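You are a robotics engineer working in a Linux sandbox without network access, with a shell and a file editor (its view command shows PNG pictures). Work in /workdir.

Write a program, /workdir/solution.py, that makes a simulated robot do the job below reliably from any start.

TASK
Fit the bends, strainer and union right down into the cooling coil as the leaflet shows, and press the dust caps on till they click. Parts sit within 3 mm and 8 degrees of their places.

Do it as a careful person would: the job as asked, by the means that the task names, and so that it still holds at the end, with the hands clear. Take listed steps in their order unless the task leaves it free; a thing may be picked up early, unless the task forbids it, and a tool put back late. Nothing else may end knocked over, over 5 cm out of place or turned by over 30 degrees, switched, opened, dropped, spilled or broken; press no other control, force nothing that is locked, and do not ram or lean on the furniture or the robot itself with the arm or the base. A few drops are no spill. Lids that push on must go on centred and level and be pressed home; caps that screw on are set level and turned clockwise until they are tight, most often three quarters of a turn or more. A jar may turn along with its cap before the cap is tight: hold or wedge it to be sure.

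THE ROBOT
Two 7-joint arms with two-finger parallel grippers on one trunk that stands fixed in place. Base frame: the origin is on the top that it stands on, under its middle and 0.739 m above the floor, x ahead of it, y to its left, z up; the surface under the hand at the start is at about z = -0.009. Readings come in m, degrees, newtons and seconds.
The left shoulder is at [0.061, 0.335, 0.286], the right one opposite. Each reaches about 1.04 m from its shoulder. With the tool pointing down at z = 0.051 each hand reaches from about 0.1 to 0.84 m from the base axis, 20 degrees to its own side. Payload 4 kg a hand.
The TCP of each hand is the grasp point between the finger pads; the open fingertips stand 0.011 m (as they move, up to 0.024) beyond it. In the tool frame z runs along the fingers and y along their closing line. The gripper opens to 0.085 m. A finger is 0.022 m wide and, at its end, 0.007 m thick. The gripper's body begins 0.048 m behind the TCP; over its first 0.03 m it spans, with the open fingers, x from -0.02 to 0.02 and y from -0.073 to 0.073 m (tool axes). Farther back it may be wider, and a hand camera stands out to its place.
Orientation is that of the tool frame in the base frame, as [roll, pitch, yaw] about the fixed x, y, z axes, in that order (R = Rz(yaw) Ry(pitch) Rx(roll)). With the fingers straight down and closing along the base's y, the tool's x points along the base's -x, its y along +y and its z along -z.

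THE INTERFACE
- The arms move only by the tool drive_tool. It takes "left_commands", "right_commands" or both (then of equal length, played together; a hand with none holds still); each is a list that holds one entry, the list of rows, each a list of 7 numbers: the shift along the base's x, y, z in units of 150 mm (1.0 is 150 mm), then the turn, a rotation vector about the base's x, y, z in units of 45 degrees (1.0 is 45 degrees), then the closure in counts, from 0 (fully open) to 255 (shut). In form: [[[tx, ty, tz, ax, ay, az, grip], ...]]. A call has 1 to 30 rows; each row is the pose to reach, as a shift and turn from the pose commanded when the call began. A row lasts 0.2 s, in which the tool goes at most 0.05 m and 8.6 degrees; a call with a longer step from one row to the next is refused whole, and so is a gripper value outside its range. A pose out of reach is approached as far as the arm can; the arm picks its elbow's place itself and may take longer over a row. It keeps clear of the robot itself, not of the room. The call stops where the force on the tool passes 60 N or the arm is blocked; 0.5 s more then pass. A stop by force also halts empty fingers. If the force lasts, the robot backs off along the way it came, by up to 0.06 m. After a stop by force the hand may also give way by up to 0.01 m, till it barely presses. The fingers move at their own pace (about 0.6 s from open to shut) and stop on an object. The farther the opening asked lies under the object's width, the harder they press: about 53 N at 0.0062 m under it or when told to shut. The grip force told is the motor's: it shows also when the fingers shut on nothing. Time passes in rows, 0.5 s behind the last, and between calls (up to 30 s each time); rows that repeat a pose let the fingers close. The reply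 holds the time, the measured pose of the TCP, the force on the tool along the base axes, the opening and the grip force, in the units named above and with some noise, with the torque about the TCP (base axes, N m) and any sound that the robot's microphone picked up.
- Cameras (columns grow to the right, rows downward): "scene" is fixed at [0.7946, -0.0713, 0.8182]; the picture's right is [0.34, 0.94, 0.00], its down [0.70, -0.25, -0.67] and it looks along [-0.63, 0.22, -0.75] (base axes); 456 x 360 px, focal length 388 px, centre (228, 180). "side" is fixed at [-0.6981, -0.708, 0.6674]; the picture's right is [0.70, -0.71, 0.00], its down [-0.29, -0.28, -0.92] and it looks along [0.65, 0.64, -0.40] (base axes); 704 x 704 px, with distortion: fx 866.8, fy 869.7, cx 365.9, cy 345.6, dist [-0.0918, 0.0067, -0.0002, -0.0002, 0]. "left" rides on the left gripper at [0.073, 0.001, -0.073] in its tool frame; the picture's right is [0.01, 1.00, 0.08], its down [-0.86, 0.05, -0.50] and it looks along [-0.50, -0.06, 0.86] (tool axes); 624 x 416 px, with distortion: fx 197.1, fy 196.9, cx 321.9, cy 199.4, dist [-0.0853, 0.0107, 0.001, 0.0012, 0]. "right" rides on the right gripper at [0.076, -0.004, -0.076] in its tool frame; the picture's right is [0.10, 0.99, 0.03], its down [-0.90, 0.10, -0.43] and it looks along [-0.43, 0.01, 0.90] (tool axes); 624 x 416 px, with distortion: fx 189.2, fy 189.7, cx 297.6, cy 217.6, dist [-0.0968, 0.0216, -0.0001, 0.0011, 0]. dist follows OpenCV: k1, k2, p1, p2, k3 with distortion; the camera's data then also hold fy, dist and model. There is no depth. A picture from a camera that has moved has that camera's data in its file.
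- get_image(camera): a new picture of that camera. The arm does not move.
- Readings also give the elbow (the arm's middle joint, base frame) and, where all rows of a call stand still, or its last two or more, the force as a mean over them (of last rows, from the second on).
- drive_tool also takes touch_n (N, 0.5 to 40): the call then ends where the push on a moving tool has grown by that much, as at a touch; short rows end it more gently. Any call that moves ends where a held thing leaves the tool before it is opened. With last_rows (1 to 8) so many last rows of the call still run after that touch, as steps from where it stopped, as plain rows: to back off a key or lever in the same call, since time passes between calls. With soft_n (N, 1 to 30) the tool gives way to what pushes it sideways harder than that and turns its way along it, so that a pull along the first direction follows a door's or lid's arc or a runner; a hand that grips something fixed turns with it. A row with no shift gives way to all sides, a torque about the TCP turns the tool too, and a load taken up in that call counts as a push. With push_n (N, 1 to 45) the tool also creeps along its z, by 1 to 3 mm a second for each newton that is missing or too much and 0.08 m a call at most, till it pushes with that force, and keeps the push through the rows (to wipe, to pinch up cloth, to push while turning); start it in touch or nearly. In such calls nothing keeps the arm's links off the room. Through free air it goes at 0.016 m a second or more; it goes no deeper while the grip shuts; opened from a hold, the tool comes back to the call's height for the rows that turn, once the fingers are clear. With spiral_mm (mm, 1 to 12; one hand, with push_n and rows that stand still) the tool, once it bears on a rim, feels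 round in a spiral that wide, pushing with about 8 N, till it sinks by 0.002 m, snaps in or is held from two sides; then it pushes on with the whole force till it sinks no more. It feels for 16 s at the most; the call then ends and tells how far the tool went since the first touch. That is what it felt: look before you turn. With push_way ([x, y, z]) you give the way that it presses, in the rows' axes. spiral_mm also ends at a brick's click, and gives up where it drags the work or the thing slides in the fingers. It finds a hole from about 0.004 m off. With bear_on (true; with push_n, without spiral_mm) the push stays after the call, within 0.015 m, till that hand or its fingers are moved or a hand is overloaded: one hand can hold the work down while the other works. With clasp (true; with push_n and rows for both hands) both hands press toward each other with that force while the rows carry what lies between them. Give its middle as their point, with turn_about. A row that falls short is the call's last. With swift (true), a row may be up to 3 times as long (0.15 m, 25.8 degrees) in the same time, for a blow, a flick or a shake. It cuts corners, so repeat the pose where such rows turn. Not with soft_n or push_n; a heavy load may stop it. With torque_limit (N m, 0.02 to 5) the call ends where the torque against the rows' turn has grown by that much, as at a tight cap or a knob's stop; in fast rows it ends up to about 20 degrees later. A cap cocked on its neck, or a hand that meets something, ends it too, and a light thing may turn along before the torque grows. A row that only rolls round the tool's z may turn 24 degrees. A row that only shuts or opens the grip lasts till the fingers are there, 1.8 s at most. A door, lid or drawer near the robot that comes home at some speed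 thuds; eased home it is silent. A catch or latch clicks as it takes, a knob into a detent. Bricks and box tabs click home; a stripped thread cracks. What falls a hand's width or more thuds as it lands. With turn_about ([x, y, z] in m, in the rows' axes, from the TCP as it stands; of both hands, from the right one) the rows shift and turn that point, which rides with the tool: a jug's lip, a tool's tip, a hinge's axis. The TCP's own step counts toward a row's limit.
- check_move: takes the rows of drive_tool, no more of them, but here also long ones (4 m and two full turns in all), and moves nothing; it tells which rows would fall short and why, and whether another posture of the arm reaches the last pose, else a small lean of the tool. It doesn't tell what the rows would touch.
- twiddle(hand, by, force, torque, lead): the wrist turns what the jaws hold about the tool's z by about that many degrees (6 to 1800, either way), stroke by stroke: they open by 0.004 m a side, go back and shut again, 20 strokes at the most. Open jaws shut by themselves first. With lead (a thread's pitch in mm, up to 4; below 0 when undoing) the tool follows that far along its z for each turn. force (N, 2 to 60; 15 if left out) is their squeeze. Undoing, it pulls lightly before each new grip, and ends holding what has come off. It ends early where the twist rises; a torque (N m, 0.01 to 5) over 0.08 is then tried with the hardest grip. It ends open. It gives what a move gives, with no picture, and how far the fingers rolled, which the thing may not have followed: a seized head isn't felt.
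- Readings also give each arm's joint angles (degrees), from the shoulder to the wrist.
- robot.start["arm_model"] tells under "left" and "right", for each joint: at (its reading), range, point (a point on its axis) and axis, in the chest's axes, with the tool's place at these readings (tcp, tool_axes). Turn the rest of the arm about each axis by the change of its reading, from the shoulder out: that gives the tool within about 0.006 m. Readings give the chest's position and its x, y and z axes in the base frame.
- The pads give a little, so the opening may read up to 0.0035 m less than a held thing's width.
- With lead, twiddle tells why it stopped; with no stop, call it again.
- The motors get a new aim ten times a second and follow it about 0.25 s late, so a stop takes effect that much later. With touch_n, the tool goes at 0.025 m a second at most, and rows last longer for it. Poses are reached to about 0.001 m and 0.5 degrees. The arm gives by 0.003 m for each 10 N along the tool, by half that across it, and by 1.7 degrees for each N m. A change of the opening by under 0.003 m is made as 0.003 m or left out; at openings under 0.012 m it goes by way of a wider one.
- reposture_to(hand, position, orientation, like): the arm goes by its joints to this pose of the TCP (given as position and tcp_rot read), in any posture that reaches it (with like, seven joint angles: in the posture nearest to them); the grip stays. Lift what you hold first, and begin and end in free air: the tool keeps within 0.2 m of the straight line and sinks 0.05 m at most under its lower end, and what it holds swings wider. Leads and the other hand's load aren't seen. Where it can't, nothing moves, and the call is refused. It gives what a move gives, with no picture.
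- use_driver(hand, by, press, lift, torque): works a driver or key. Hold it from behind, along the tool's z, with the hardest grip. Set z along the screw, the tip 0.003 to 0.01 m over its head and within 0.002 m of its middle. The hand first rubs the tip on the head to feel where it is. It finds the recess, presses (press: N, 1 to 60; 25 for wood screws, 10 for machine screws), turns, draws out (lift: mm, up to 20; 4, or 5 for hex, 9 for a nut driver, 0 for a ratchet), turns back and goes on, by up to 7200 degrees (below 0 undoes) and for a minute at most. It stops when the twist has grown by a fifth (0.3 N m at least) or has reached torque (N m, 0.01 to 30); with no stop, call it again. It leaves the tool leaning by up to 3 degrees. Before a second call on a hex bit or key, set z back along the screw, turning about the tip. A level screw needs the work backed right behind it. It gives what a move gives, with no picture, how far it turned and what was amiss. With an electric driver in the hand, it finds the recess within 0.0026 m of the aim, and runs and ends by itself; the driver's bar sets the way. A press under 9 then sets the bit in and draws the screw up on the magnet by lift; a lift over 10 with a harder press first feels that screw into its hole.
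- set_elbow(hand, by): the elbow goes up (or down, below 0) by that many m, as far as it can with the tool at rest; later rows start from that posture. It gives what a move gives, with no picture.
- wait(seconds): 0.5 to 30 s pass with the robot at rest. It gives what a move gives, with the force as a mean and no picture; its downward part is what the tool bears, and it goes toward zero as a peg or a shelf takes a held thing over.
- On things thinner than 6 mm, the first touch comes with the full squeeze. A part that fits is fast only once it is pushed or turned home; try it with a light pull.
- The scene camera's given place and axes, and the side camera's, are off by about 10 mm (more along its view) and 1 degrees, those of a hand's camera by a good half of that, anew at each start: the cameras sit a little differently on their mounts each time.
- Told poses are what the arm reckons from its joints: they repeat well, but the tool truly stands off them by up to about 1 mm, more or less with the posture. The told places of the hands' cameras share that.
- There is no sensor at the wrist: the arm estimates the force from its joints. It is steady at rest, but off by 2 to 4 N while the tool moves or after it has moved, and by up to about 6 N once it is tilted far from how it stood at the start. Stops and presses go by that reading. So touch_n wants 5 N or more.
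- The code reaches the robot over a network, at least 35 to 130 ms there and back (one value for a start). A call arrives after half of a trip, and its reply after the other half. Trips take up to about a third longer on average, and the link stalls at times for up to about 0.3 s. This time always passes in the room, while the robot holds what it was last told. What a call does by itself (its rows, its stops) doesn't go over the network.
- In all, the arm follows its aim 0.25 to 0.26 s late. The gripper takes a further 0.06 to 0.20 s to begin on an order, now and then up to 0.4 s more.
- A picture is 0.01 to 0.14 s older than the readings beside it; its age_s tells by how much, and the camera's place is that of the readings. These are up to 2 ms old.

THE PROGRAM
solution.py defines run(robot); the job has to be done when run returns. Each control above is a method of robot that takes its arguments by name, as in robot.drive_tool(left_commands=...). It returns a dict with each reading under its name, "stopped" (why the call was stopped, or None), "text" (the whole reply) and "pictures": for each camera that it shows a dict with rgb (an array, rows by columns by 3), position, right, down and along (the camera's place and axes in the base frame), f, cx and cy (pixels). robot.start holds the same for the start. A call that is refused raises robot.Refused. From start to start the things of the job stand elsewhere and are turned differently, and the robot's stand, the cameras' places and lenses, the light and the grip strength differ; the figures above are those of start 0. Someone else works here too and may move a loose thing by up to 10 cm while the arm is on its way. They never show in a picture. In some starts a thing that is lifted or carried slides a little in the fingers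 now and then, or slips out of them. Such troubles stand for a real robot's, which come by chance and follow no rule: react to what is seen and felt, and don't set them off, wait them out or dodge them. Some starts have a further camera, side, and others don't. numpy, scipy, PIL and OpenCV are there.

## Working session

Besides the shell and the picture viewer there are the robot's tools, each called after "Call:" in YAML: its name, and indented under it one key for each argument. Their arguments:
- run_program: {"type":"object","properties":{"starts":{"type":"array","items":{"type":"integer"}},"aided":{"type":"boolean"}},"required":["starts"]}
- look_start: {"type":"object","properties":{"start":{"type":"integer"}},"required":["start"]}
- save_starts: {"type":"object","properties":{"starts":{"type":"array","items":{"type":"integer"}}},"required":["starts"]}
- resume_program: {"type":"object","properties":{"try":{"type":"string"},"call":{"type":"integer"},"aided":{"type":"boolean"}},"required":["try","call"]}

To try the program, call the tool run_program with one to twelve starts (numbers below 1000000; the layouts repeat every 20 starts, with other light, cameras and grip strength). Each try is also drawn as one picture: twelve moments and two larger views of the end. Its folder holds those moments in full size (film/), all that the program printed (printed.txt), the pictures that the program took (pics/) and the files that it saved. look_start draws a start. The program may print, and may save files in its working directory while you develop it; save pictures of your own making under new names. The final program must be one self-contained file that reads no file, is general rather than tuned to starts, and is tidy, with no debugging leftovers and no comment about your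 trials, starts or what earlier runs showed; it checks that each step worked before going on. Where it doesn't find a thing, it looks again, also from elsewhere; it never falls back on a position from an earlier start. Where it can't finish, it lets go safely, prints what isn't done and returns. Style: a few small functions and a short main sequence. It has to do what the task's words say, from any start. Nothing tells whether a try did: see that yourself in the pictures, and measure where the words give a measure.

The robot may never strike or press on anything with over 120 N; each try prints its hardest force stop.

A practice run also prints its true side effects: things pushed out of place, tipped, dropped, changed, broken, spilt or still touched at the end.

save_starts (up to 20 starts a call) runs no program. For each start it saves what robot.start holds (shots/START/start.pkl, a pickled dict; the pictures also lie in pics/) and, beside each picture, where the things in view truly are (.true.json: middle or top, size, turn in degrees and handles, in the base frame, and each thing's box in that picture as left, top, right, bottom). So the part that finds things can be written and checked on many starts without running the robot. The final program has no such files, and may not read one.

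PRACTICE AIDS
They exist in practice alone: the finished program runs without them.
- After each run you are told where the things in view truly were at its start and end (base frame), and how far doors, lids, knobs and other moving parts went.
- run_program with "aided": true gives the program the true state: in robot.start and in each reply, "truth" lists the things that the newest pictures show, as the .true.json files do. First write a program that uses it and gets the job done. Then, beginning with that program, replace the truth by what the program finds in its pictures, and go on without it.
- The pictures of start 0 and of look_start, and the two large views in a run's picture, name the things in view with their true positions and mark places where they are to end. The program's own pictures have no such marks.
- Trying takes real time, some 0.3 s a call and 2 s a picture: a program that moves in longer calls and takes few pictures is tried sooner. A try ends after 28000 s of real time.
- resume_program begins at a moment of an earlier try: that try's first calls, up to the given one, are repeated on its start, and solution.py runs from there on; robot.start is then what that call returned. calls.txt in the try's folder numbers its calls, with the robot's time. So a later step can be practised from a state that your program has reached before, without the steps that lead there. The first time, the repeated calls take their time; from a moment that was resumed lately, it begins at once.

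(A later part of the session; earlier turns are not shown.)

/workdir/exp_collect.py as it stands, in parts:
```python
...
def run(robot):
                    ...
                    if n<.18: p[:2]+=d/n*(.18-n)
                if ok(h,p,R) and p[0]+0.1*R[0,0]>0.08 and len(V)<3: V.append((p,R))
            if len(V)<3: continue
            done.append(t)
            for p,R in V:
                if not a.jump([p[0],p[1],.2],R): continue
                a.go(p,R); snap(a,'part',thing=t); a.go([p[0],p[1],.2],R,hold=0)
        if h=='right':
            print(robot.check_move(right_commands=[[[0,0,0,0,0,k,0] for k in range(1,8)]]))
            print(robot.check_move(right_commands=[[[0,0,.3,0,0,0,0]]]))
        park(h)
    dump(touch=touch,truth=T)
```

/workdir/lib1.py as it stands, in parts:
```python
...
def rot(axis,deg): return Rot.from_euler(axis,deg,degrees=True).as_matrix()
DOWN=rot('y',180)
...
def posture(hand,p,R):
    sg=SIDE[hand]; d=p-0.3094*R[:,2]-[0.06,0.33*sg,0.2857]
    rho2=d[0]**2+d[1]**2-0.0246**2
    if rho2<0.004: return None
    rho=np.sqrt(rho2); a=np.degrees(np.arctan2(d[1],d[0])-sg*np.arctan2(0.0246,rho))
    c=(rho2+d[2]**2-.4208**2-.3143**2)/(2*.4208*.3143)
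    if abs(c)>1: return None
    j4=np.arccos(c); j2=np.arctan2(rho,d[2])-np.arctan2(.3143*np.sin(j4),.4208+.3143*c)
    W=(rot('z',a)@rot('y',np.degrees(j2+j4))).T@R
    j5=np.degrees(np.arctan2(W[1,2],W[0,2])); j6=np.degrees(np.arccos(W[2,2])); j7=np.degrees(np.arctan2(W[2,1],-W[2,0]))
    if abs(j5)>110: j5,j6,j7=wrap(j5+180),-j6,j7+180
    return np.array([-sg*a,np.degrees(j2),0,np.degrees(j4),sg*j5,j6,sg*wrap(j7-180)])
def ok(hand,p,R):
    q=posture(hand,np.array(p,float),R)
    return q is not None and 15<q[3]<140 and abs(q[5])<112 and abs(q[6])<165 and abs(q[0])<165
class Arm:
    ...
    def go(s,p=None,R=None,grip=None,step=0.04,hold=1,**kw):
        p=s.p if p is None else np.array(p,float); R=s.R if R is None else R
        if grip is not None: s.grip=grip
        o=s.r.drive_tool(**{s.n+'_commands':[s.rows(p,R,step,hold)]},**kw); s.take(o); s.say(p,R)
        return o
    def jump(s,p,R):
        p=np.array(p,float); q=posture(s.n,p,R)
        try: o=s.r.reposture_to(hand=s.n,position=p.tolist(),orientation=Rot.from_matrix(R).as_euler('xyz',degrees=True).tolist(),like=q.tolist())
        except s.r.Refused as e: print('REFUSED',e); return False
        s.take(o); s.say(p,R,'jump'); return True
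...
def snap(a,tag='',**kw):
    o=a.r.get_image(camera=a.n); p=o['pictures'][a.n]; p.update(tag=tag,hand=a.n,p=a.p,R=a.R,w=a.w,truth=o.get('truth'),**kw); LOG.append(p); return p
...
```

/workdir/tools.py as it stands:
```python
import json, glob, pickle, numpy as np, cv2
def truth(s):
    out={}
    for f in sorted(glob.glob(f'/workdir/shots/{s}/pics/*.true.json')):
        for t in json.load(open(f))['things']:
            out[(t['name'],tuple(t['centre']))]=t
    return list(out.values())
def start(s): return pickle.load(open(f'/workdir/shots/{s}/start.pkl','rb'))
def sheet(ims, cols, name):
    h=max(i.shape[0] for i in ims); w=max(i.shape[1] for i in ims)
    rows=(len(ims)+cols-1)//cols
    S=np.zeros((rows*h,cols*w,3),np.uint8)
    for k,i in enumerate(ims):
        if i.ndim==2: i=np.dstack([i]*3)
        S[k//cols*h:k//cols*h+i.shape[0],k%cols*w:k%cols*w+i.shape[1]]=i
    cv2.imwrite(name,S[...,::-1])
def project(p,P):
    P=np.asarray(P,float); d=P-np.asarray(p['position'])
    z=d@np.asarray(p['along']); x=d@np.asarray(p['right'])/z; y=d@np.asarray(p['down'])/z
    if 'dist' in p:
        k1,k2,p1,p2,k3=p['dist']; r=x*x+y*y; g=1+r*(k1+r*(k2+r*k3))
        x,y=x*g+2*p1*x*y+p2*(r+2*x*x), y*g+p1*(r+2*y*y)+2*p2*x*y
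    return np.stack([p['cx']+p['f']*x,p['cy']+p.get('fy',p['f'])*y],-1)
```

```bash
cd /workdir; f=runs/005_start1001/printed.txt; sed -n '1,2p;5,8p;15,19p' $f | cut -c1-330; grep -v '^jump\|^ left\|^ right' $f | cut -c1-900; python3 -c "
from tools import *
D=pickle.load(open('runs/005_start1001/log.pkl','rb')); L=D['pics']
print(D['touch'],[p['tag'] for p in L])
ims=[]
for p in L:
    if p['tag']=='part':
        u=project(p,p['thing']['centre']); ims.append(cv2.warpAffine(p['rgb'],np.array([[-3,0,150+3*u[0]],[0,-3,150+3*u[1]]]),(300,300),flags=cv2.INTER_CUBIC))
sheet(ims,6,'v/a.png')
sheet([p['rgb'][::-1,::-1] for p in L if p['tag']=='coil'][:6],3,'v/b.png')
"
```

```text
jump left t 5.3 p [0.3602 0.5001 0.4496] err [ 0.2  0.1 -0.4] [ 0.  -0.1 -0.1] f [0.5 1.5 0. ] w 0.0851 0.0 [-28.   5.   2.  75.  -0. 100. -90.] [-25.   5.   0.  75.   0. 100. -94.]  
jump right t 7.1 p [0.3295 0.0199 0.3   ] err [-0.5 -0.1  0. ] [ 0.  -0.2  0.3] f [ 0.4 -1.5 -0.5] w 0.0851 0.0 [ 54.  19.   2.  85.  -1.  76. 129.] [ 56.  19.   0.  85.   0.  76. 125.]  
jump right t 14.4 p [ 0.3066 -0.0109  0.2114] err [-0.4  0.1  0.4] [-0.1 -0.1  0.1] f [ 0.  -2.2 -0.5] w 0.0851 0.2 [ 52.  19.  -0. 103.   0.  59. 128.] [ 56.  19.   0. 103.   0.  59. 124.]  
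 right t 17.7 p [ 0.2875 -0.0308  0.2105] err [ 0.5  0.2 -0.5] [ 0.2 -0.1 -0.2] f [ 0.1 -0.5 -1.3] w 0.0851 0.0 [ 66.  15.  16. 108.  -5.  57.  43.] [ 56.  15.   0. 108.  -0.  57.  33.]  
 right t 20.9 p [ 0.2665 -0.0108  0.2107] err [-0.5  0.2 -0.3] [-0.2  0.1  0. ] f [ 0.3 -2.7 -1.7] w 0.0851 0.0 [ 84.  18.  35. 108. -12.  59. -44.] [ 61.  16.   0. 107.   0.  57. -61.]  
 right t 24.2 p [0.2872 0.0083 0.2114] err [ 0.2 -0.7  0.4] [-0.1 -0.2  0.3] f [-0.2 -2.2 -1. ] w 0.0851 0.1 [  95.   25.   55.  103.  -23.   63. -122.] [  60.   19.    0.  102.    0.   59. -150.]  
jump right t 51.8 p [ 0.3871 -0.0129  0.2004] err [ 0.1 -0.2 -0.6] [ 0.1  0.1 -0. ] f [-0.2 -0.9 -1. ] w 0.0851 0.0 [ 43.  26.  -1.  94.   1.  60. 134.] [ 47.  26.   0.  94.  -0.  60. 132.]  
 right t 54.0 p [ 0.3866 -0.0126  0.0407] err [-0.4  0.1  0.7] [-0.  0.  0.] f [ 0.  -0.6 -1.5] w 0.0 27.8 [ 43.  40.  -1. 104.   2.  36. 134.] [ 47.  40.   0. 104.   0.  35. 132.]  
 right t 57.1 p [ 0.3873 -0.0129  0.0315] err [ 0.3 -0.2 11.5] [ 0.   0.1 -0. ] f [-0.8 -1.2  0.1] w 0.0 27.5 [ 43.  42.  -2. 104.   2.  34. 134.] [ 47.  41.   0. 104.  -0.  34. 132.] stopped in row 13 (right hand): the force on the tool changed by as much as was asked; the commanded pose now lies on the row's line, as far along
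 right t 58.9 p [ 0.3868 -0.0124  0.2204] err [-0.2  0.3  0.4] [-0.1 -0.2 -0.1] f [ 0.5 -2.  -1.8] w 0.0851 0.0 [ 42.  24.  -2.  92.   1.  64. 134.] [ 47.  24.   0.  92.   0.  64. 131.]  
jump right t 66.2 p [0.1776 0.1934 0.1997] err [ 0.1 -0.3 -0.3] [-0.1  0.1  0.2] f [ 0.6 -0.9 -1.1] w 0.0851 0.0 [77. 36. -0. 76.  0. 68.  3.] [80. 36.  0. 76. -0. 68.  0.]  
{'stopped': None, 'text': 'right hand would fall short: row 7 (row 7: joint 6, 7 at its end (1 is at the shoulder); short by 0.002 m and 30.0 degrees; another posture of the arm reaches the last pose)', 'right hand would fall short': 'row 7 (row 7: joint 6, 7 at its end (1 is at the shoulder); short by 0.002 m and 30.0 degrees; another posture of the arm reaches the last pose)', 'truth': [{'name': 'copper return bend', 'centre': [0.16, 0.214, 0.002], 'size': [0.042, 0.012, 0.037], 'yaw': 88.0, 'tilt': 91, 'foot_top_z': [-0.004, 0.009]}, {'name': 'copper return bend', 'centre': [0.234, 0.191, 0.026], 'size': [0.042, 0.012, 0.037], 'yaw': 89.0, 'tilt': 0, 'foot_top_z': [0.008, 0.045]}, {'name': 'copper return bend', 'centre': [0.282, 0.26, 0.026], 'size': [0.042, 0.012, 0.037], 'yaw': 89.0, 'tilt': 0, 'foot_top_z': [0.008, 0.045]}, {'name': 'copper return bend', 'centre': [0.281, 0.19, 0.0
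{'stopped': None, 'text': 'every row is in reach', 'every row is in reach': '', 'truth': [{'name': 'copper return bend', 'centre': [0.16, 0.214, 0.002], 'size': [0.042, 0.012, 0.037], 'yaw': 88.0, 'tilt': 91, 'foot_top_z': [-0.004, 0.009]}, {'name': 'copper return bend', 'centre': [0.234, 0.191, 0.026], 'size': [0.042, 0.012, 0.037], 'yaw': 89.0, 'tilt': 0, 'foot_top_z': [0.008, 0.045]}, {'name': 'copper return bend', 'centre': [0.282, 0.26, 0.026], 'size': [0.042, 0.012, 0.037], 'yaw': 89.0, 'tilt': 0, 'foot_top_z': [0.008, 0.045]}, {'name': 'copper return bend', 'centre': [0.281, 0.19, 0.026], 'size': [0.042, 0.012, 0.037], 'yaw': 89.0, 'tilt': 0, 'foot_top_z': [0.008, 0.045]}, {'name': 'copper return bend', 'centre': [0.329, 0.26, 0.026], 'size': [0.042, 0.012, 0.037], 'yaw': 86.0, 'tilt': 0, 'foot_top_z': [0.008, 0.045]}, {'name': 'copper return bend', 'centre': [0.328, 0.19, 0.026],
{'right': (array([ 0.3873, -0.0129,  0.0315]), array([-0.8, -1.2,  0.1])), 'left': (array([ 0.3865, -0.0126,  0.0314]), array([-0.3,  1.9,  0.7]))} ['first', 'survey', 'survey', 'coil', 'coil', 'coil', 'coil', 'coil', 'coil', 'part', 'part', 'part', 'part', 'part', 'part', 'part', 'part', 'part', 'part', 'part', 'part', 'part', 'part', 'part', 'first', 'survey', 'survey', 'coil', 'coil', 'coil', 'coil', 'coil', 'coil', 'part', 'part', 'part', 'part', 'part', 'part', 'part', 'part', 'part']
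```

View /workdir/v/a.png

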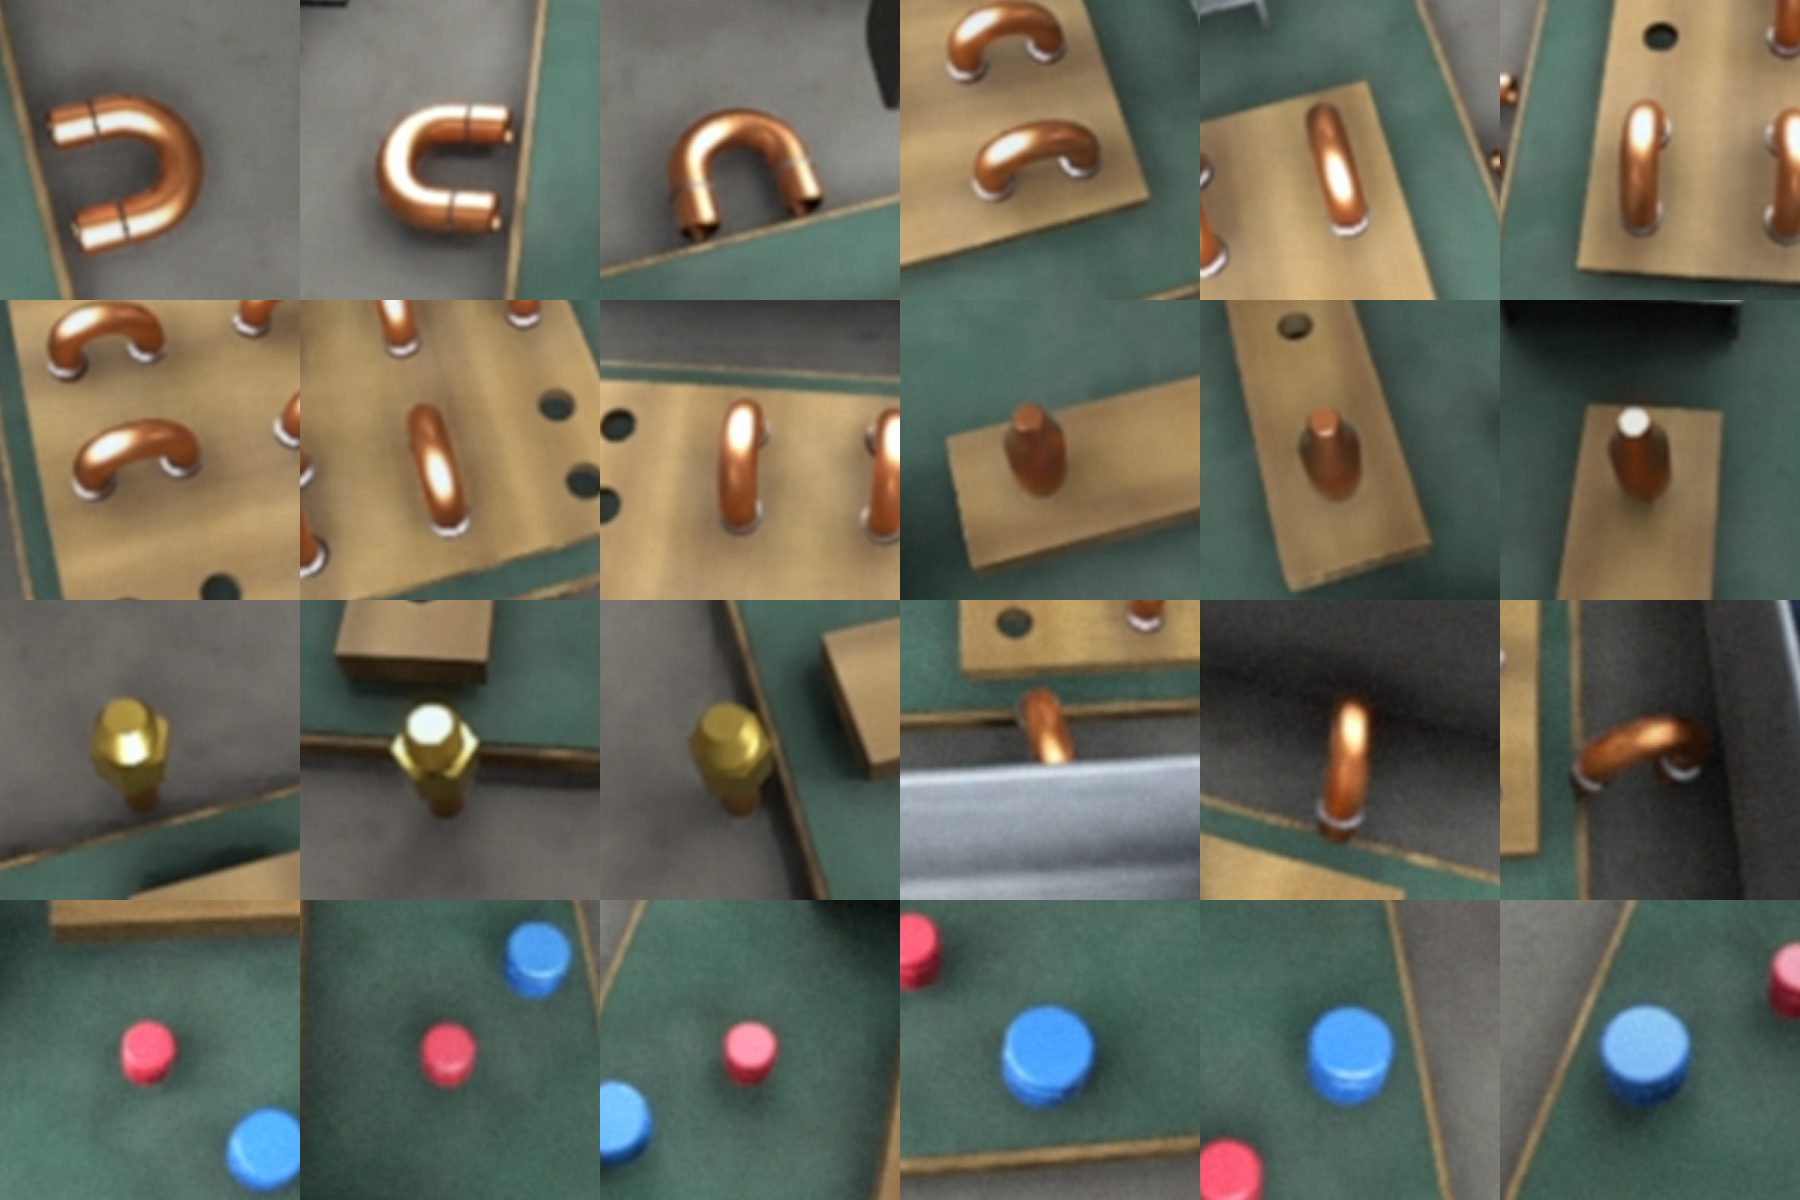

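View /workdir/v/b.png

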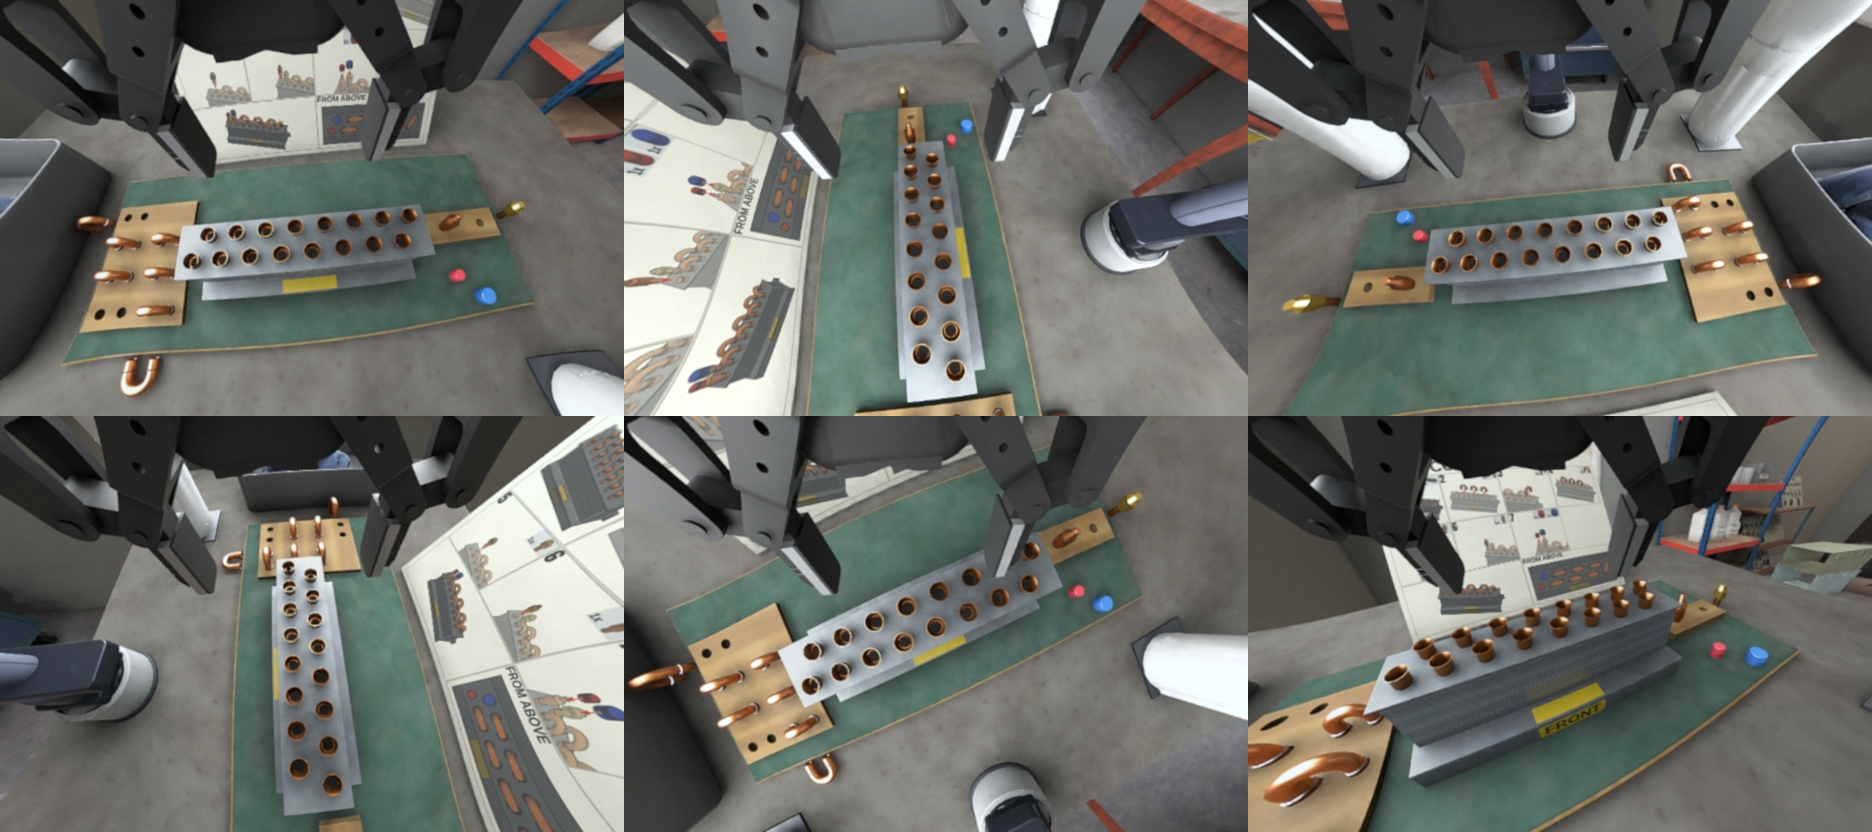

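```bash
cd /workdir && python3 - <<'EOF'
s=open('exp_collect.py').read()
def fix(s):
    s=s.replace("rho2=d[0]**2+d[1]**2-0.0246**2","rho2=d[0]**2+d[1]**2").replace("-sg*np.arctan2(0.0246,rho)","")
    s=s.replace("SIDE={","import builtins\n_F=open('out.txt','w')\ndef print(*a): builtins.print(*a,file=_F,flush=True)\nSIDE={")
    return s
s=fix(s); l=fix(open('lib1.py').read()); open('lib1.py','w').write(l)
s=s.replace("""            print(robot.check_move(right_commands=[[[0,0,0,0,0,k,0] for k in range(1,8)]]))
            print(robot.check_move(right_commands=[[[0,0,.3,0,0,0,0]]]))
""","""            for t in g('union')+g('strainer'):
                q=np.array(t['centre']); l=M.T@(q-c)
                if l[1]>-.25: continue
                R=rot('z',125)@rot('y',-42)@DOWN; p=q-R[:,2]*0.03+[0,0,.01]
                if ok(h,p,R) and a.jump(p+[0,0,.15],R): a.go(p,R); snap(a,'low',thing=t); a.go(p+[0,0,.15],R)
""")
open('exp_collect.py','w').write(s); open('solution.py','w').write(s)
EOF
```

```text
(no output)
```

Call:
run_program:
  starts: [0,3,6,10,17,5016,12,15]
  aided: true

```text
start 0: the program ran to its end; ended at 403 s after 155 calls; force stops 0; side effects: none; picture: runs/006_start0/film.png
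truly, at the start (base frame, m): copper return bend middle [0.137, 0.316, 0.021], turned 43.0 degrees; copper return bend middle [0.138, 0.161, 0.021], turned 139.0 degrees; copper return bend middle [0.222, 0.292, 0.021], turned 89.0 degrees; copper return bend middle [0.221, 0.221, 0.021], turned 89.0 degrees; copper return bend middle [0.27, 0.292, 0.021], turned 89.0 degrees; copper return bend middle [0.269, 0.22, 0.021], turned 89.0 degrees; copper return bend middle [0.365, 0.278, 0.021], turned -38.0 degrees; copper inlet strainer middle [0.193, -0.298, 0.031], turned -172.0 degrees; brass outlet union middle [0.244, -0.188, 0.026], turned 151.0 degrees; red dust cap middle [0.1, -0.148, -0.002], turned 62.0 degrees; blue dust cap middle [0.137, -0.208, 0.01], turned -105.0 degrees; coil leaflet middle [0.531, 0.045, 0.123], turned -92.0 degrees; blue shirt middle [0.256, 0.498, 0.038], its own corners (two of the hem, then the upper outer ends) [[0.263, 0.404, -0.002], [0.237, 0.509, -0.004], [0.384, 0.416, 0.006], [0.195, 0.43, -0.004]], the middle of its top edge [0.29, 0.608, -0.001], 12% lying open; small cooling coil middle [0.228, 0.017, 0.05], turned -91.0 degrees; washing basket middle [0.279, 0.506, 0.033], turned -1.0 degrees; coil job board middle [0.256, 0.016, 0.003], turned -91.0 degrees
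truly, at the end (base frame, m): copper return bend middle [0.137, 0.316, 0.021], turned 43.0 degrees; copper return bend middle [0.138, 0.161, 0.021], turned 139.0 degrees; copper return bend middle [0.222, 0.292, 0.021], turned 89.0 degrees; copper return bend middle [0.221, 0.221, 0.021], turned 89.0 degrees; copper return bend middle [0.27, 0.292, 0.021], turned 89.0 degrees; copper return bend middle [0.269, 0.22, 0.021], turned 89.0 degrees; copper return bend middle [0.365, 0.278, 0.021], turned -38.0 degrees; copper inlet strainer middle [0.193, -0.298, 0.031], turned -172.0 degrees; brass outlet union middle [0.244, -0.188, 0.026], turned 151.0 degrees; red dust cap middle [0.1, -0.148, -0.002], turned 62.0 degrees; blue dust cap middle [0.137, -0.208, 0.01], turned -105.0 degrees; blue shirt middle [0.256, 0.498, 0.038], its own corners (two of the hem, then the upper outer ends) [[0.263, 0.404, -0.002], [0.237, 0.509, -0.004], [0.384, 0.416, 0.006], [0.195, 0.43, -0.004]], the middle of its top edge [0.29, 0.608, -0.001], 12% lying open; washing basket middle [0.279, 0.506, 0.033], turned -1.0 degrees

start 3: the program ran to its end; ended at 438 s after 167 calls; force stops 0; side effects: none; picture: runs/006_start3/film.png
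truly, at the start (base frame, m): copper return bend middle [0.16, 0.318, 0.025], turned 132.0 degrees; copper return bend middle [0.149, 0.22, 0.019], turned -151.0 degrees; copper return bend middle [0.262, 0.356, 0.03], turned 95.0 degrees; copper return bend middle [0.268, 0.285, 0.03], turned 95.0 degrees; copper return bend middle [0.308, 0.36, 0.03], turned 95.0 degrees; copper return bend middle [0.315, 0.29, 0.03], turned 95.0 degrees; copper return bend middle [0.355, 0.365, 0.03], turned 95.0 degrees; copper inlet strainer middle [0.364, -0.101, 0.04], turned -6.0 degrees; brass outlet union middle [0.313, -0.23, 0.035], turned 70.0 degrees; red dust cap middle [0.275, -0.112, 0.019], turned -104.0 degrees; blue dust cap middle [0.284, -0.187, 0.019], turned -133.0 degrees; blue shirt middle [0.272, 0.566, 0.048], its own corners (two of the hem, then the upper outer ends) [[0.289, 0.474, 0.007], [0.252, 0.575, 0.005], [0.408, 0.498, 0.016], [0.219, 0.492, 0.005]], the middle of its top edge [0.294, 0.679, 0.009], 12% lying open; small cooling coil middle [0.297, 0.085, 0.058], turned -85.0 degrees; washing basket middle [0.294, 0.577, 0.041], turned 5.0 degrees; coil leaflet middle [0.579, 0.098, 0.133], turned -86.0 degrees; coil job board middle [0.325, 0.087, 0.012], turned -85.0 degrees
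truly, at the end (base frame, m): copper return bend middle [0.16, 0.318, 0.025], turned 132.0 degrees; copper return bend middle [0.149, 0.22, 0.019], turned -151.0 degrees; copper return bend middle [0.262, 0.356, 0.03], turned 95.0 degrees; copper return bend middle [0.268, 0.285, 0.03], turned 95.0 degrees; copper return bend middle [0.308, 0.36, 0.03], turned 95.0 degrees; copper return bend middle [0.315, 0.29, 0.03], turned 95.0 degrees; copper return bend middle [0.355, 0.365, 0.03], turned 95.0 degrees; copper inlet strainer middle [0.364, -0.101, 0.04], turned -6.0 degrees; brass outlet union middle [0.313, -0.23, 0.035], turned 70.0 degrees; red dust cap middle [0.275, -0.112, 0.019], turned -104.0 degrees; blue dust cap middle [0.284, -0.187, 0.019], turned -133.0 degrees; blue shirt middle [0.272, 0.566, 0.048], its own corners (two of the hem, then the upper outer ends) [[0.289, 0.474, 0.007], [0.252, 0.575, 0.005], [0.408, 0.498, 0.016], [0.219, 0.492, 0.005]], the middle of its top edge [0.294, 0.679, 0.009], 12% lying open; washing basket middle [0.294, 0.577, 0.041], turned 5.0 degrees

start 6: the program ran to its end; ended at 429 s after 167 calls; force stops 0; side effects: none; picture: runs/006_start6/film.png
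truly, at the start (base frame, m): copper return bend middle [0.175, 0.292, 0.026], turned -68.0 degrees; copper return bend middle [0.139, 0.142, 0.002], turned -154.0 degrees; copper return bend middle [0.25, 0.32, 0.026], turned 95.0 degrees; copper return bend middle [0.256, 0.25, 0.026], turned 95.0 degrees; copper return bend middle [0.296, 0.324, 0.026], turned 92.0 degrees; copper return bend middle [0.302, 0.254, 0.026], turned 95.0 degrees; copper return bend middle [0.343, 0.328, 0.026], turned 95.0 degrees; copper inlet strainer middle [0.317, -0.149, 0.035], turned 114.0 degrees; brass outlet union middle [0.361, -0.246, 0.031], turned -32.0 degrees; red dust cap middle [0.167, -0.132, 0.003], turned -87.0 degrees; blue dust cap middle [0.179, -0.179, 0.003], turned -130.0 degrees; small cooling coil middle [0.282, 0.05, 0.054], turned -85.0 degrees; coil leaflet middle [0.576, 0.062, 0.129], turned -83.0 degrees; coil job board middle [0.31, 0.053, 0.008], turned -85.0 degrees; blue shirt middle [0.262, 0.532, 0.044], its own corners (two of the hem, then the upper outer ends) [[0.278, 0.439, 0.003], [0.242, 0.541, 0.001], [0.397, 0.463, 0.012], [0.208, 0.458, 0.001]], the middle of its top edge [0.285, 0.645, 0.005], 12% lying open; washing basket middle [0.284, 0.542, 0.039], turned 5.0 degrees
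truly, at the end (base frame, m): copper return bend middle [0.175, 0.292, 0.026], turned -68.0 degrees; copper return bend middle [0.139, 0.142, 0.002], turned -154.0 degrees; copper return bend middle [0.25, 0.32, 0.026], turned 95.0 degrees; copper return bend middle [0.256, 0.25, 0.026], turned 95.0 degrees; copper return bend middle [0.296, 0.324, 0.026], turned 92.0 degrees; copper return bend middle [0.302, 0.254, 0.026], turned 95.0 degrees; copper return bend middle [0.343, 0.328, 0.026], turned 95.0 degrees; copper inlet strainer middle [0.317, -0.149, 0.035], turned 114.0 degrees; brass outlet union middle [0.361, -0.246, 0.031], turned -32.0 degrees; red dust cap middle [0.167, -0.132, 0.003], turned -87.0 degrees; blue dust cap middle [0.179, -0.179, 0.003], turned -130.0 degrees; blue shirt middle [0.262, 0.532, 0.044], its own corners (two of the hem, then the upper outer ends) [[0.278, 0.439, 0.003], [0.242, 0.541, 0.001], [0.397, 0.463, 0.012], [0.208, 0.458, 0.001]], the middle of its top edge [0.285, 0.645, 0.005], 12% lying open; washing basket middle [0.284, 0.542, 0.039], turned 5.0 degrees

start 10: the program ran to its end; ended at 376 s after 143 calls; force stops 0; side effects: none; picture: runs/006_start10/film.png
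truly, at the start (base frame, m): copper return bend middle [0.267, 0.23, 0.026], turned 91.0 degrees; copper return bend middle [0.268, 0.156, 0.026], turned 91.0 degrees; copper return bend middle [0.316, 0.231, 0.026], turned 91.0 degrees; copper return bend middle [0.317, 0.156, 0.026], turned 91.0 degrees; copper return bend middle [0.366, 0.231, 0.026], turned 91.0 degrees; copper return bend middle [0.367, 0.157, 0.026], turned 91.0 degrees; copper return bend middle [0.488, 0.24, 0.026], turned 21.0 degrees; copper inlet strainer middle [0.396, -0.341, 0.036], turned 56.0 degrees; brass outlet union middle [0.351, -0.268, 0.032], turned -70.0 degrees; red dust cap middle [0.201, -0.258, 0.003], turned -94.0 degrees; blue dust cap middle [0.315, -0.285, 0.014], turned -169.0 degrees; small cooling coil middle [0.329, -0.056, 0.056], turned -89.0 degrees; coil leaflet middle [0.625, 0.012, 0.127], turned -87.0 degrees; blue shirt middle [0.347, 0.426, 0.042], its own corners (two of the hem, then the upper outer ends) [[0.356, 0.332, 0.002], [0.328, 0.437, 0.0], [0.476, 0.347, 0.011], [0.288, 0.356, 0.0]], the middle of its top edge [0.378, 0.537, 0.003], 12% lying open; coil job board middle [0.359, -0.056, 0.008], turned -89.0 degrees; washing basket middle [0.369, 0.434, 0.037], turned 1.0 degrees
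truly, at the end (base frame, m): copper return bend middle [0.267, 0.23, 0.026], turned 91.0 degrees; copper return bend middle [0.268, 0.156, 0.026], turned 91.0 degrees; copper return bend middle [0.316, 0.231, 0.026], turned 91.0 degrees; copper return bend middle [0.317, 0.156, 0.026], turned 91.0 degrees; copper return bend middle [0.366, 0.231, 0.026], turned 91.0 degrees; copper return bend middle [0.367, 0.157, 0.026], turned 91.0 degrees; copper return bend middle [0.488, 0.24, 0.026], turned 21.0 degrees; copper inlet strainer middle [0.396, -0.341, 0.036], turned 56.0 degrees; brass outlet union middle [0.351, -0.268, 0.032], turned -70.0 degrees; red dust cap middle [0.201, -0.258, 0.003], turned -94.0 degrees; blue dust cap middle [0.315, -0.285, 0.014], turned -169.0 degrees; blue shirt middle [0.347, 0.426, 0.042], its own corners (two of the hem, then the upper outer ends) [[0.356, 0.332, 0.002], [0.328, 0.437, 0.0], [0.476, 0.347, 0.011], [0.288, 0.356, 0.0]], the middle of its top edge [0.378, 0.537, 0.003], 12% lying open; washing basket middle [0.369, 0.434, 0.037], turned 1.0 degrees

start 17: the program crashed; ended at 83 s after 39 calls; force stops 0; side effects: none; picture: runs/006_start17/film.png
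truly, at the start (base frame, m): copper return bend middle [0.141, 0.37, 0.003], turned -98.0 degrees; copper return bend middle [0.159, 0.202, 0.026], turned -91.0 degrees; copper return bend middle [0.265, 0.353, 0.026], turned -95.0 degrees; copper return bend middle [0.256, 0.284, 0.026], turned 83.0 degrees; copper return bend middle [0.311, 0.347, 0.026], turned 83.0 degrees; copper return bend middle [0.302, 0.278, 0.026], turned 83.0 degrees; copper return bend middle [0.357, 0.342, 0.026], turned 83.0 degrees; copper inlet strainer middle [0.237, -0.114, 0.036], turned 44.0 degrees; brass outlet union middle [0.264, -0.14, 0.031], turned 146.0 degrees; red dust cap middle [0.107, -0.037, 0.004], turned 33.0 degrees; blue dust cap middle [0.176, -0.154, 0.015], turned -98.0 degrees; coil leaflet middle [0.538, 0.026, 0.129], turned -95.0 degrees; small cooling coil middle [0.242, 0.086, 0.054], turned -97.0 degrees; coil job board middle [0.269, 0.082, 0.009], turned -97.0 degrees; blue shirt middle [0.319, 0.561, 0.044], its own corners (two of the hem, then the upper outer ends) [[0.316, 0.467, 0.004], [0.302, 0.574, 0.002], [0.438, 0.466, 0.013], [0.252, 0.5, 0.002]], the middle of its top edge [0.365, 0.667, 0.006], 12% lying open; washing basket middle [0.343, 0.567, 0.04], turned -7.0 degrees
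truly, at the end (base frame, m): copper return bend middle [0.141, 0.37, 0.003], turned -98.0 degrees; copper return bend middle [0.159, 0.202, 0.026], turned -91.0 degrees; copper return bend middle [0.265, 0.353, 0.026], turned -95.0 degrees; copper return bend middle [0.256, 0.284, 0.026], turned 83.0 degrees; copper return bend middle [0.311, 0.347, 0.026], turned 83.0 degrees; copper return bend middle [0.302, 0.278, 0.026], turned 83.0 degrees; copper return bend middle [0.357, 0.342, 0.026], turned 83.0 degrees; copper inlet strainer middle [0.237, -0.114, 0.036], turned 44.0 degrees; brass outlet union middle [0.264, -0.14, 0.031], turned 146.0 degrees; red dust cap middle [0.107, -0.037, 0.004], turned 33.0 degrees; blue dust cap middle [0.176, -0.154, 0.015], turned -98.0 degrees; small cooling coil middle [0.242, 0.086, 0.054], turned -97.0 degrees; coil job board middle [0.269, 0.082, 0.009], turned -97.0 degrees; blue shirt middle [0.319, 0.561, 0.044], its own corners (two of the hem, then the upper outer ends) [[0.316, 0.467, 0.004], [0.302, 0.574, 0.002], [0.438, 0.466, 0.013], [0.252, 0.5, 0.002]], the middle of its top edge [0.365, 0.667, 0.006], 12% lying open; coil leaflet middle [0.538, 0.026, 0.129], turned -95.0 degrees; washing basket middle [0.343, 0.567, 0.04], turned -7.0 degrees
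Traceback (most recent call last):
  File "solution.py", line 95, in run
    if not a.jump([p[0],p[1],.2],R): continue
           ~~~~~~^^^^^^^^^^^^^^^^^^
  File "solution.py", line 46, in jump
    try: o=s.r.reposture_to(hand=s.n,position=p.tolist(),orientation=Rot.from_matrix(R).as_euler('xyz',degrees=True).tolist(),like=q.tolist())
                                                                                                                                   ^^^^^^^^
AttributeError: 'NoneType' object has no attribute 'tolist'

start 5016: the program ran to its end; ended at 401 s after 155 calls; force stops 0; side effects: none; picture: runs/006_start5016/film.png
truly, at the start (base frame, m): copper return bend middle [0.278, 0.318, 0.03], turned 85.0 degrees; copper return bend middle [0.214, 0.202, 0.013], turned -23.0 degrees; copper return bend middle [0.327, 0.314, 0.03], turned 85.0 degrees; copper return bend middle [0.321, 0.239, 0.03], turned 85.0 degrees; copper return bend middle [0.377, 0.31, 0.03], turned -94.0 degrees; copper return bend middle [0.371, 0.235, 0.03], turned 84.0 degrees; copper return bend middle [0.492, 0.263, 0.03], turned 167.0 degrees; copper inlet strainer middle [0.316, -0.19, 0.04], turned 61.0 degrees; brass outlet union middle [0.335, -0.3, 0.035], turned -152.0 degrees; red dust cap middle [0.208, -0.15, 0.018], turned -71.0 degrees; blue dust cap middle [0.253, -0.24, 0.018], turned 170.0 degrees; small cooling coil middle [0.314, 0.025, 0.06], turned -95.0 degrees; blue shirt middle [0.375, 0.504, 0.045], its own corners (two of the hem, then the upper outer ends) [[0.376, 0.409, 0.005], [0.357, 0.516, 0.003], [0.497, 0.413, 0.014], [0.31, 0.44, 0.003]], the middle of its top edge [0.416, 0.611, 0.006], 12% lying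 open; washing basket middle [0.398, 0.51, 0.04], turned -5.0 degrees; coil job board middle [0.343, 0.023, 0.011], turned -95.0 degrees; coil leaflet middle [0.617, -0.002, 0.13], turned -93.0 degrees
truly, at the end (base frame, m): copper return bend middle [0.278, 0.318, 0.03], turned 85.0 degrees; copper return bend middle [0.214, 0.202, 0.013], turned -23.0 degrees; copper return bend middle [0.327, 0.314, 0.03], turned 85.0 degrees; copper return bend middle [0.321, 0.239, 0.03], turned 85.0 degrees; copper return bend middle [0.377, 0.31, 0.03], turned -94.0 degrees; copper return bend middle [0.371, 0.235, 0.03], turned 84.0 degrees; copper return bend middle [0.492, 0.263, 0.03], turned 167.0 degrees; copper inlet strainer middle [0.316, -0.19, 0.04], turned 61.0 degrees; brass outlet union middle [0.335, -0.3, 0.035], turned -152.0 degrees; red dust cap middle [0.208, -0.15, 0.018], turned -71.0 degrees; blue dust cap middle [0.253, -0.24, 0.018], turned 170.0 degrees; blue shirt middle [0.375, 0.504, 0.045], its own corners (two of the hem, then the upper outer ends) [[0.376, 0.409, 0.005], [0.357, 0.516, 0.003], [0.497, 0.413, 0.014], [0.31, 0.44, 0.003]], the middle of its top edge [0.416, 0.611, 0.006], 12% lying open; washing basket middle [0.398, 0.51, 0.04], turned -5.0 degrees

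start 12: the program ran to its end; ended at 391 s after 143 calls; force stops 0; side effects: none; picture: runs/006_start12/film.png
truly, at the start (base frame, m): copper return bend middle [0.202, 0.259, 0.027], turned 94.0 degrees; copper return bend middle [0.208, 0.19, 0.027], turned 94.0 degrees; copper return bend middle [0.248, 0.263, 0.027], turned 94.0 degrees; copper return bend middle [0.254, 0.194, 0.027], turned 94.0 degrees; copper return bend middle [0.295, 0.266, 0.027], turned 94.0 degrees; copper return bend middle [0.3, 0.197, 0.027], turned 94.0 degrees; copper return bend middle [0.438, 0.257, 0.022], turned -174.0 degrees; copper inlet strainer middle [0.312, -0.2, 0.036], turned 141.0 degrees; brass outlet union middle [0.374, -0.262, 0.032], turned -64.0 degrees; red dust cap middle [0.207, -0.213, 0.016], turned -144.0 degrees; blue dust cap middle [0.228, -0.273, 0.016], turned -116.0 degrees; small cooling coil middle [0.278, -0.004, 0.055], turned -86.0 degrees; coil leaflet middle [0.578, -0.002, 0.13], turned -84.0 degrees; coil job board middle [0.306, -0.002, 0.01], turned -86.0 degrees; blue shirt middle [0.261, 0.478, 0.045], its own corners (two of the hem, then the upper outer ends) [[0.277, 0.385, 0.005], [0.242, 0.487, 0.003], [0.396, 0.408, 0.013], [0.207, 0.405, 0.003]], the middle of its top edge [0.285, 0.591, 0.006], 12% lying open; washing basket middle [0.283, 0.488, 0.042], turned 4.0 degrees
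truly, at the end (base frame, m): copper return bend middle [0.202, 0.259, 0.027], turned 94.0 degrees; copper return bend middle [0.208, 0.19, 0.027], turned 94.0 degrees; copper return bend middle [0.248, 0.263, 0.027], turned 94.0 degrees; copper return bend middle [0.254, 0.194, 0.027], turned 94.0 degrees; copper return bend middle [0.295, 0.266, 0.027], turned 94.0 degrees; copper return bend middle [0.3, 0.197, 0.027], turned 94.0 degrees; copper return bend middle [0.438, 0.257, 0.022], turned -174.0 degrees; copper inlet strainer middle [0.312, -0.2, 0.036], turned 141.0 degrees; brass outlet union middle [0.374, -0.262, 0.032], turned -64.0 degrees; red dust cap middle [0.207, -0.213, 0.016], turned -144.0 degrees; blue dust cap middle [0.228, -0.273, 0.016], turned -116.0 degrees; blue shirt middle [0.261, 0.478, 0.045], its own corners (two of the hem, then the upper outer ends) [[0.277, 0.385, 0.005], [0.242, 0.487, 0.003], [0.396, 0.408, 0.013], [0.207, 0.405, 0.003]], the middle of its top edge [0.285, 0.591, 0.006], 12% lying open; washing basket middle [0.283, 0.488, 0.042], turned 4.0 degrees

start 15: the program ran to its end; ended at 405 s after 155 calls; force stops 0; side effects: none; picture: runs/006_start15/film.png
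truly, at the start (base frame, m): copper return bend middle [0.212, 0.244, 0.024], turned -82.0 degrees; copper return bend middle [0.161, 0.087, 0.013], turned 123.0 degrees; copper return bend middle [0.258, 0.248, 0.024], turned 96.0 degrees; copper return bend middle [0.264, 0.179, 0.024], turned 96.0 degrees; copper return bend middle [0.304, 0.253, 0.024], turned 97.0 degrees; copper return bend middle [0.311, 0.184, 0.024], turned 96.0 degrees; copper return bend middle [0.35, 0.257, 0.024], turned 96.0 degrees; copper inlet strainer middle [0.331, -0.215, 0.034], turned -56.0 degrees; brass outlet union middle [0.357, -0.315, 0.029], turned -101.0 degrees; red dust cap middle [0.267, -0.204, 0.013], turned -10.0 degrees; blue dust cap middle [0.212, -0.266, 0.013], turned -34.0 degrees; small cooling coil middle [0.293, -0.018, 0.052], turned -84.0 degrees; blue shirt middle [0.267, 0.463, 0.042], its own corners (two of the hem, then the upper outer ends) [[0.284, 0.37, 0.002], [0.247, 0.472, 0.0], [0.403, 0.395, 0.01], [0.214, 0.389, 0.0]], the middle of its top edge [0.288, 0.576, 0.003], 12% lying open; coil job board middle [0.321, -0.016, 0.007], turned -84.0 degrees; coil leaflet middle [0.558, 0.113, 0.127], turned -84.0 degrees; washing basket middle [0.288, 0.473, 0.039], turned 6.0 degrees
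truly, at the end (base frame, m): copper return bend middle [0.212, 0.244, 0.024], turned -82.0 degrees; copper return bend middle [0.161, 0.087, 0.013], turned 123.0 degrees; copper return bend middle [0.258, 0.248, 0.024], turned 96.0 degrees; copper return bend middle [0.264, 0.179, 0.024], turned 96.0 degrees; copper return bend middle [0.304, 0.253, 0.024], turned 97.0 degrees; copper return bend middle [0.311, 0.184, 0.024], turned 96.0 degrees; copper return bend middle [0.35, 0.257, 0.024], turned 96.0 degrees; copper inlet strainer middle [0.331, -0.215, 0.033], turned -56.0 degrees; brass outlet union middle [0.357, -0.315, 0.029], turned -101.0 degrees; red dust cap middle [0.267, -0.204, 0.013], turned -10.0 degrees; blue dust cap middle [0.212, -0.266, 0.013], turned -34.0 degrees; blue shirt middle [0.267, 0.463, 0.042], its own corners (two of the hem, then the upper outer ends) [[0.284, 0.37, 0.002], [0.247, 0.472, 0.0], [0.403, 0.395, 0.01], [0.214, 0.389, 0.0]], the middle of its top edge [0.288, 0.576, 0.003], 12% lying open; washing basket middle [0.288, 0.473, 0.039], turned 6.0 degrees
```

```bash
cd /workdir; grep -h REFUSED runs/006*/out.txt | cut -c1-250 | sort | uniq -c
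cat >> tools.py <<'EOF'
SETS=[1001,0,3,6,10,5016,12,15]
def data(s): return pickle.load(open(glob.glob(f'/workdir/runs/00[56]_start{s}/log.pkl')[0],'rb'))
def crop(p,P,k=3,n=300,im=None):
    u=project(p,P); return cv2.warpAffine(p['rgb'] if im is None else im,np.array([[-k,0,n/2+k*u[0]],[0,-k,n/2+k*u[1]]]),(n,n),flags=cv2.INTER_CUBIC)
np.set_printoptions(precision=4,suppress=True,linewidth=200)
EOF
python3 -c "
from tools import *
ims=[];low=[]
for s in SETS:
    L=data(s)['pics']
    for h in ['right','left']:
        p=[p for p in L if p['tag']=='coil' and p['hand']==h][0]
        ims.append(p['rgb'][::-1,::-1][150:,40:500])
    low+=[crop(p,p['thing']['centre'],1000/p['f'],600)[:,150:450] for p in L if p['tag']=='low']
sheet(ims,4,'v/a.png'); sheet(low,6,'v/b.png')
"
```

```text
(no output)
```

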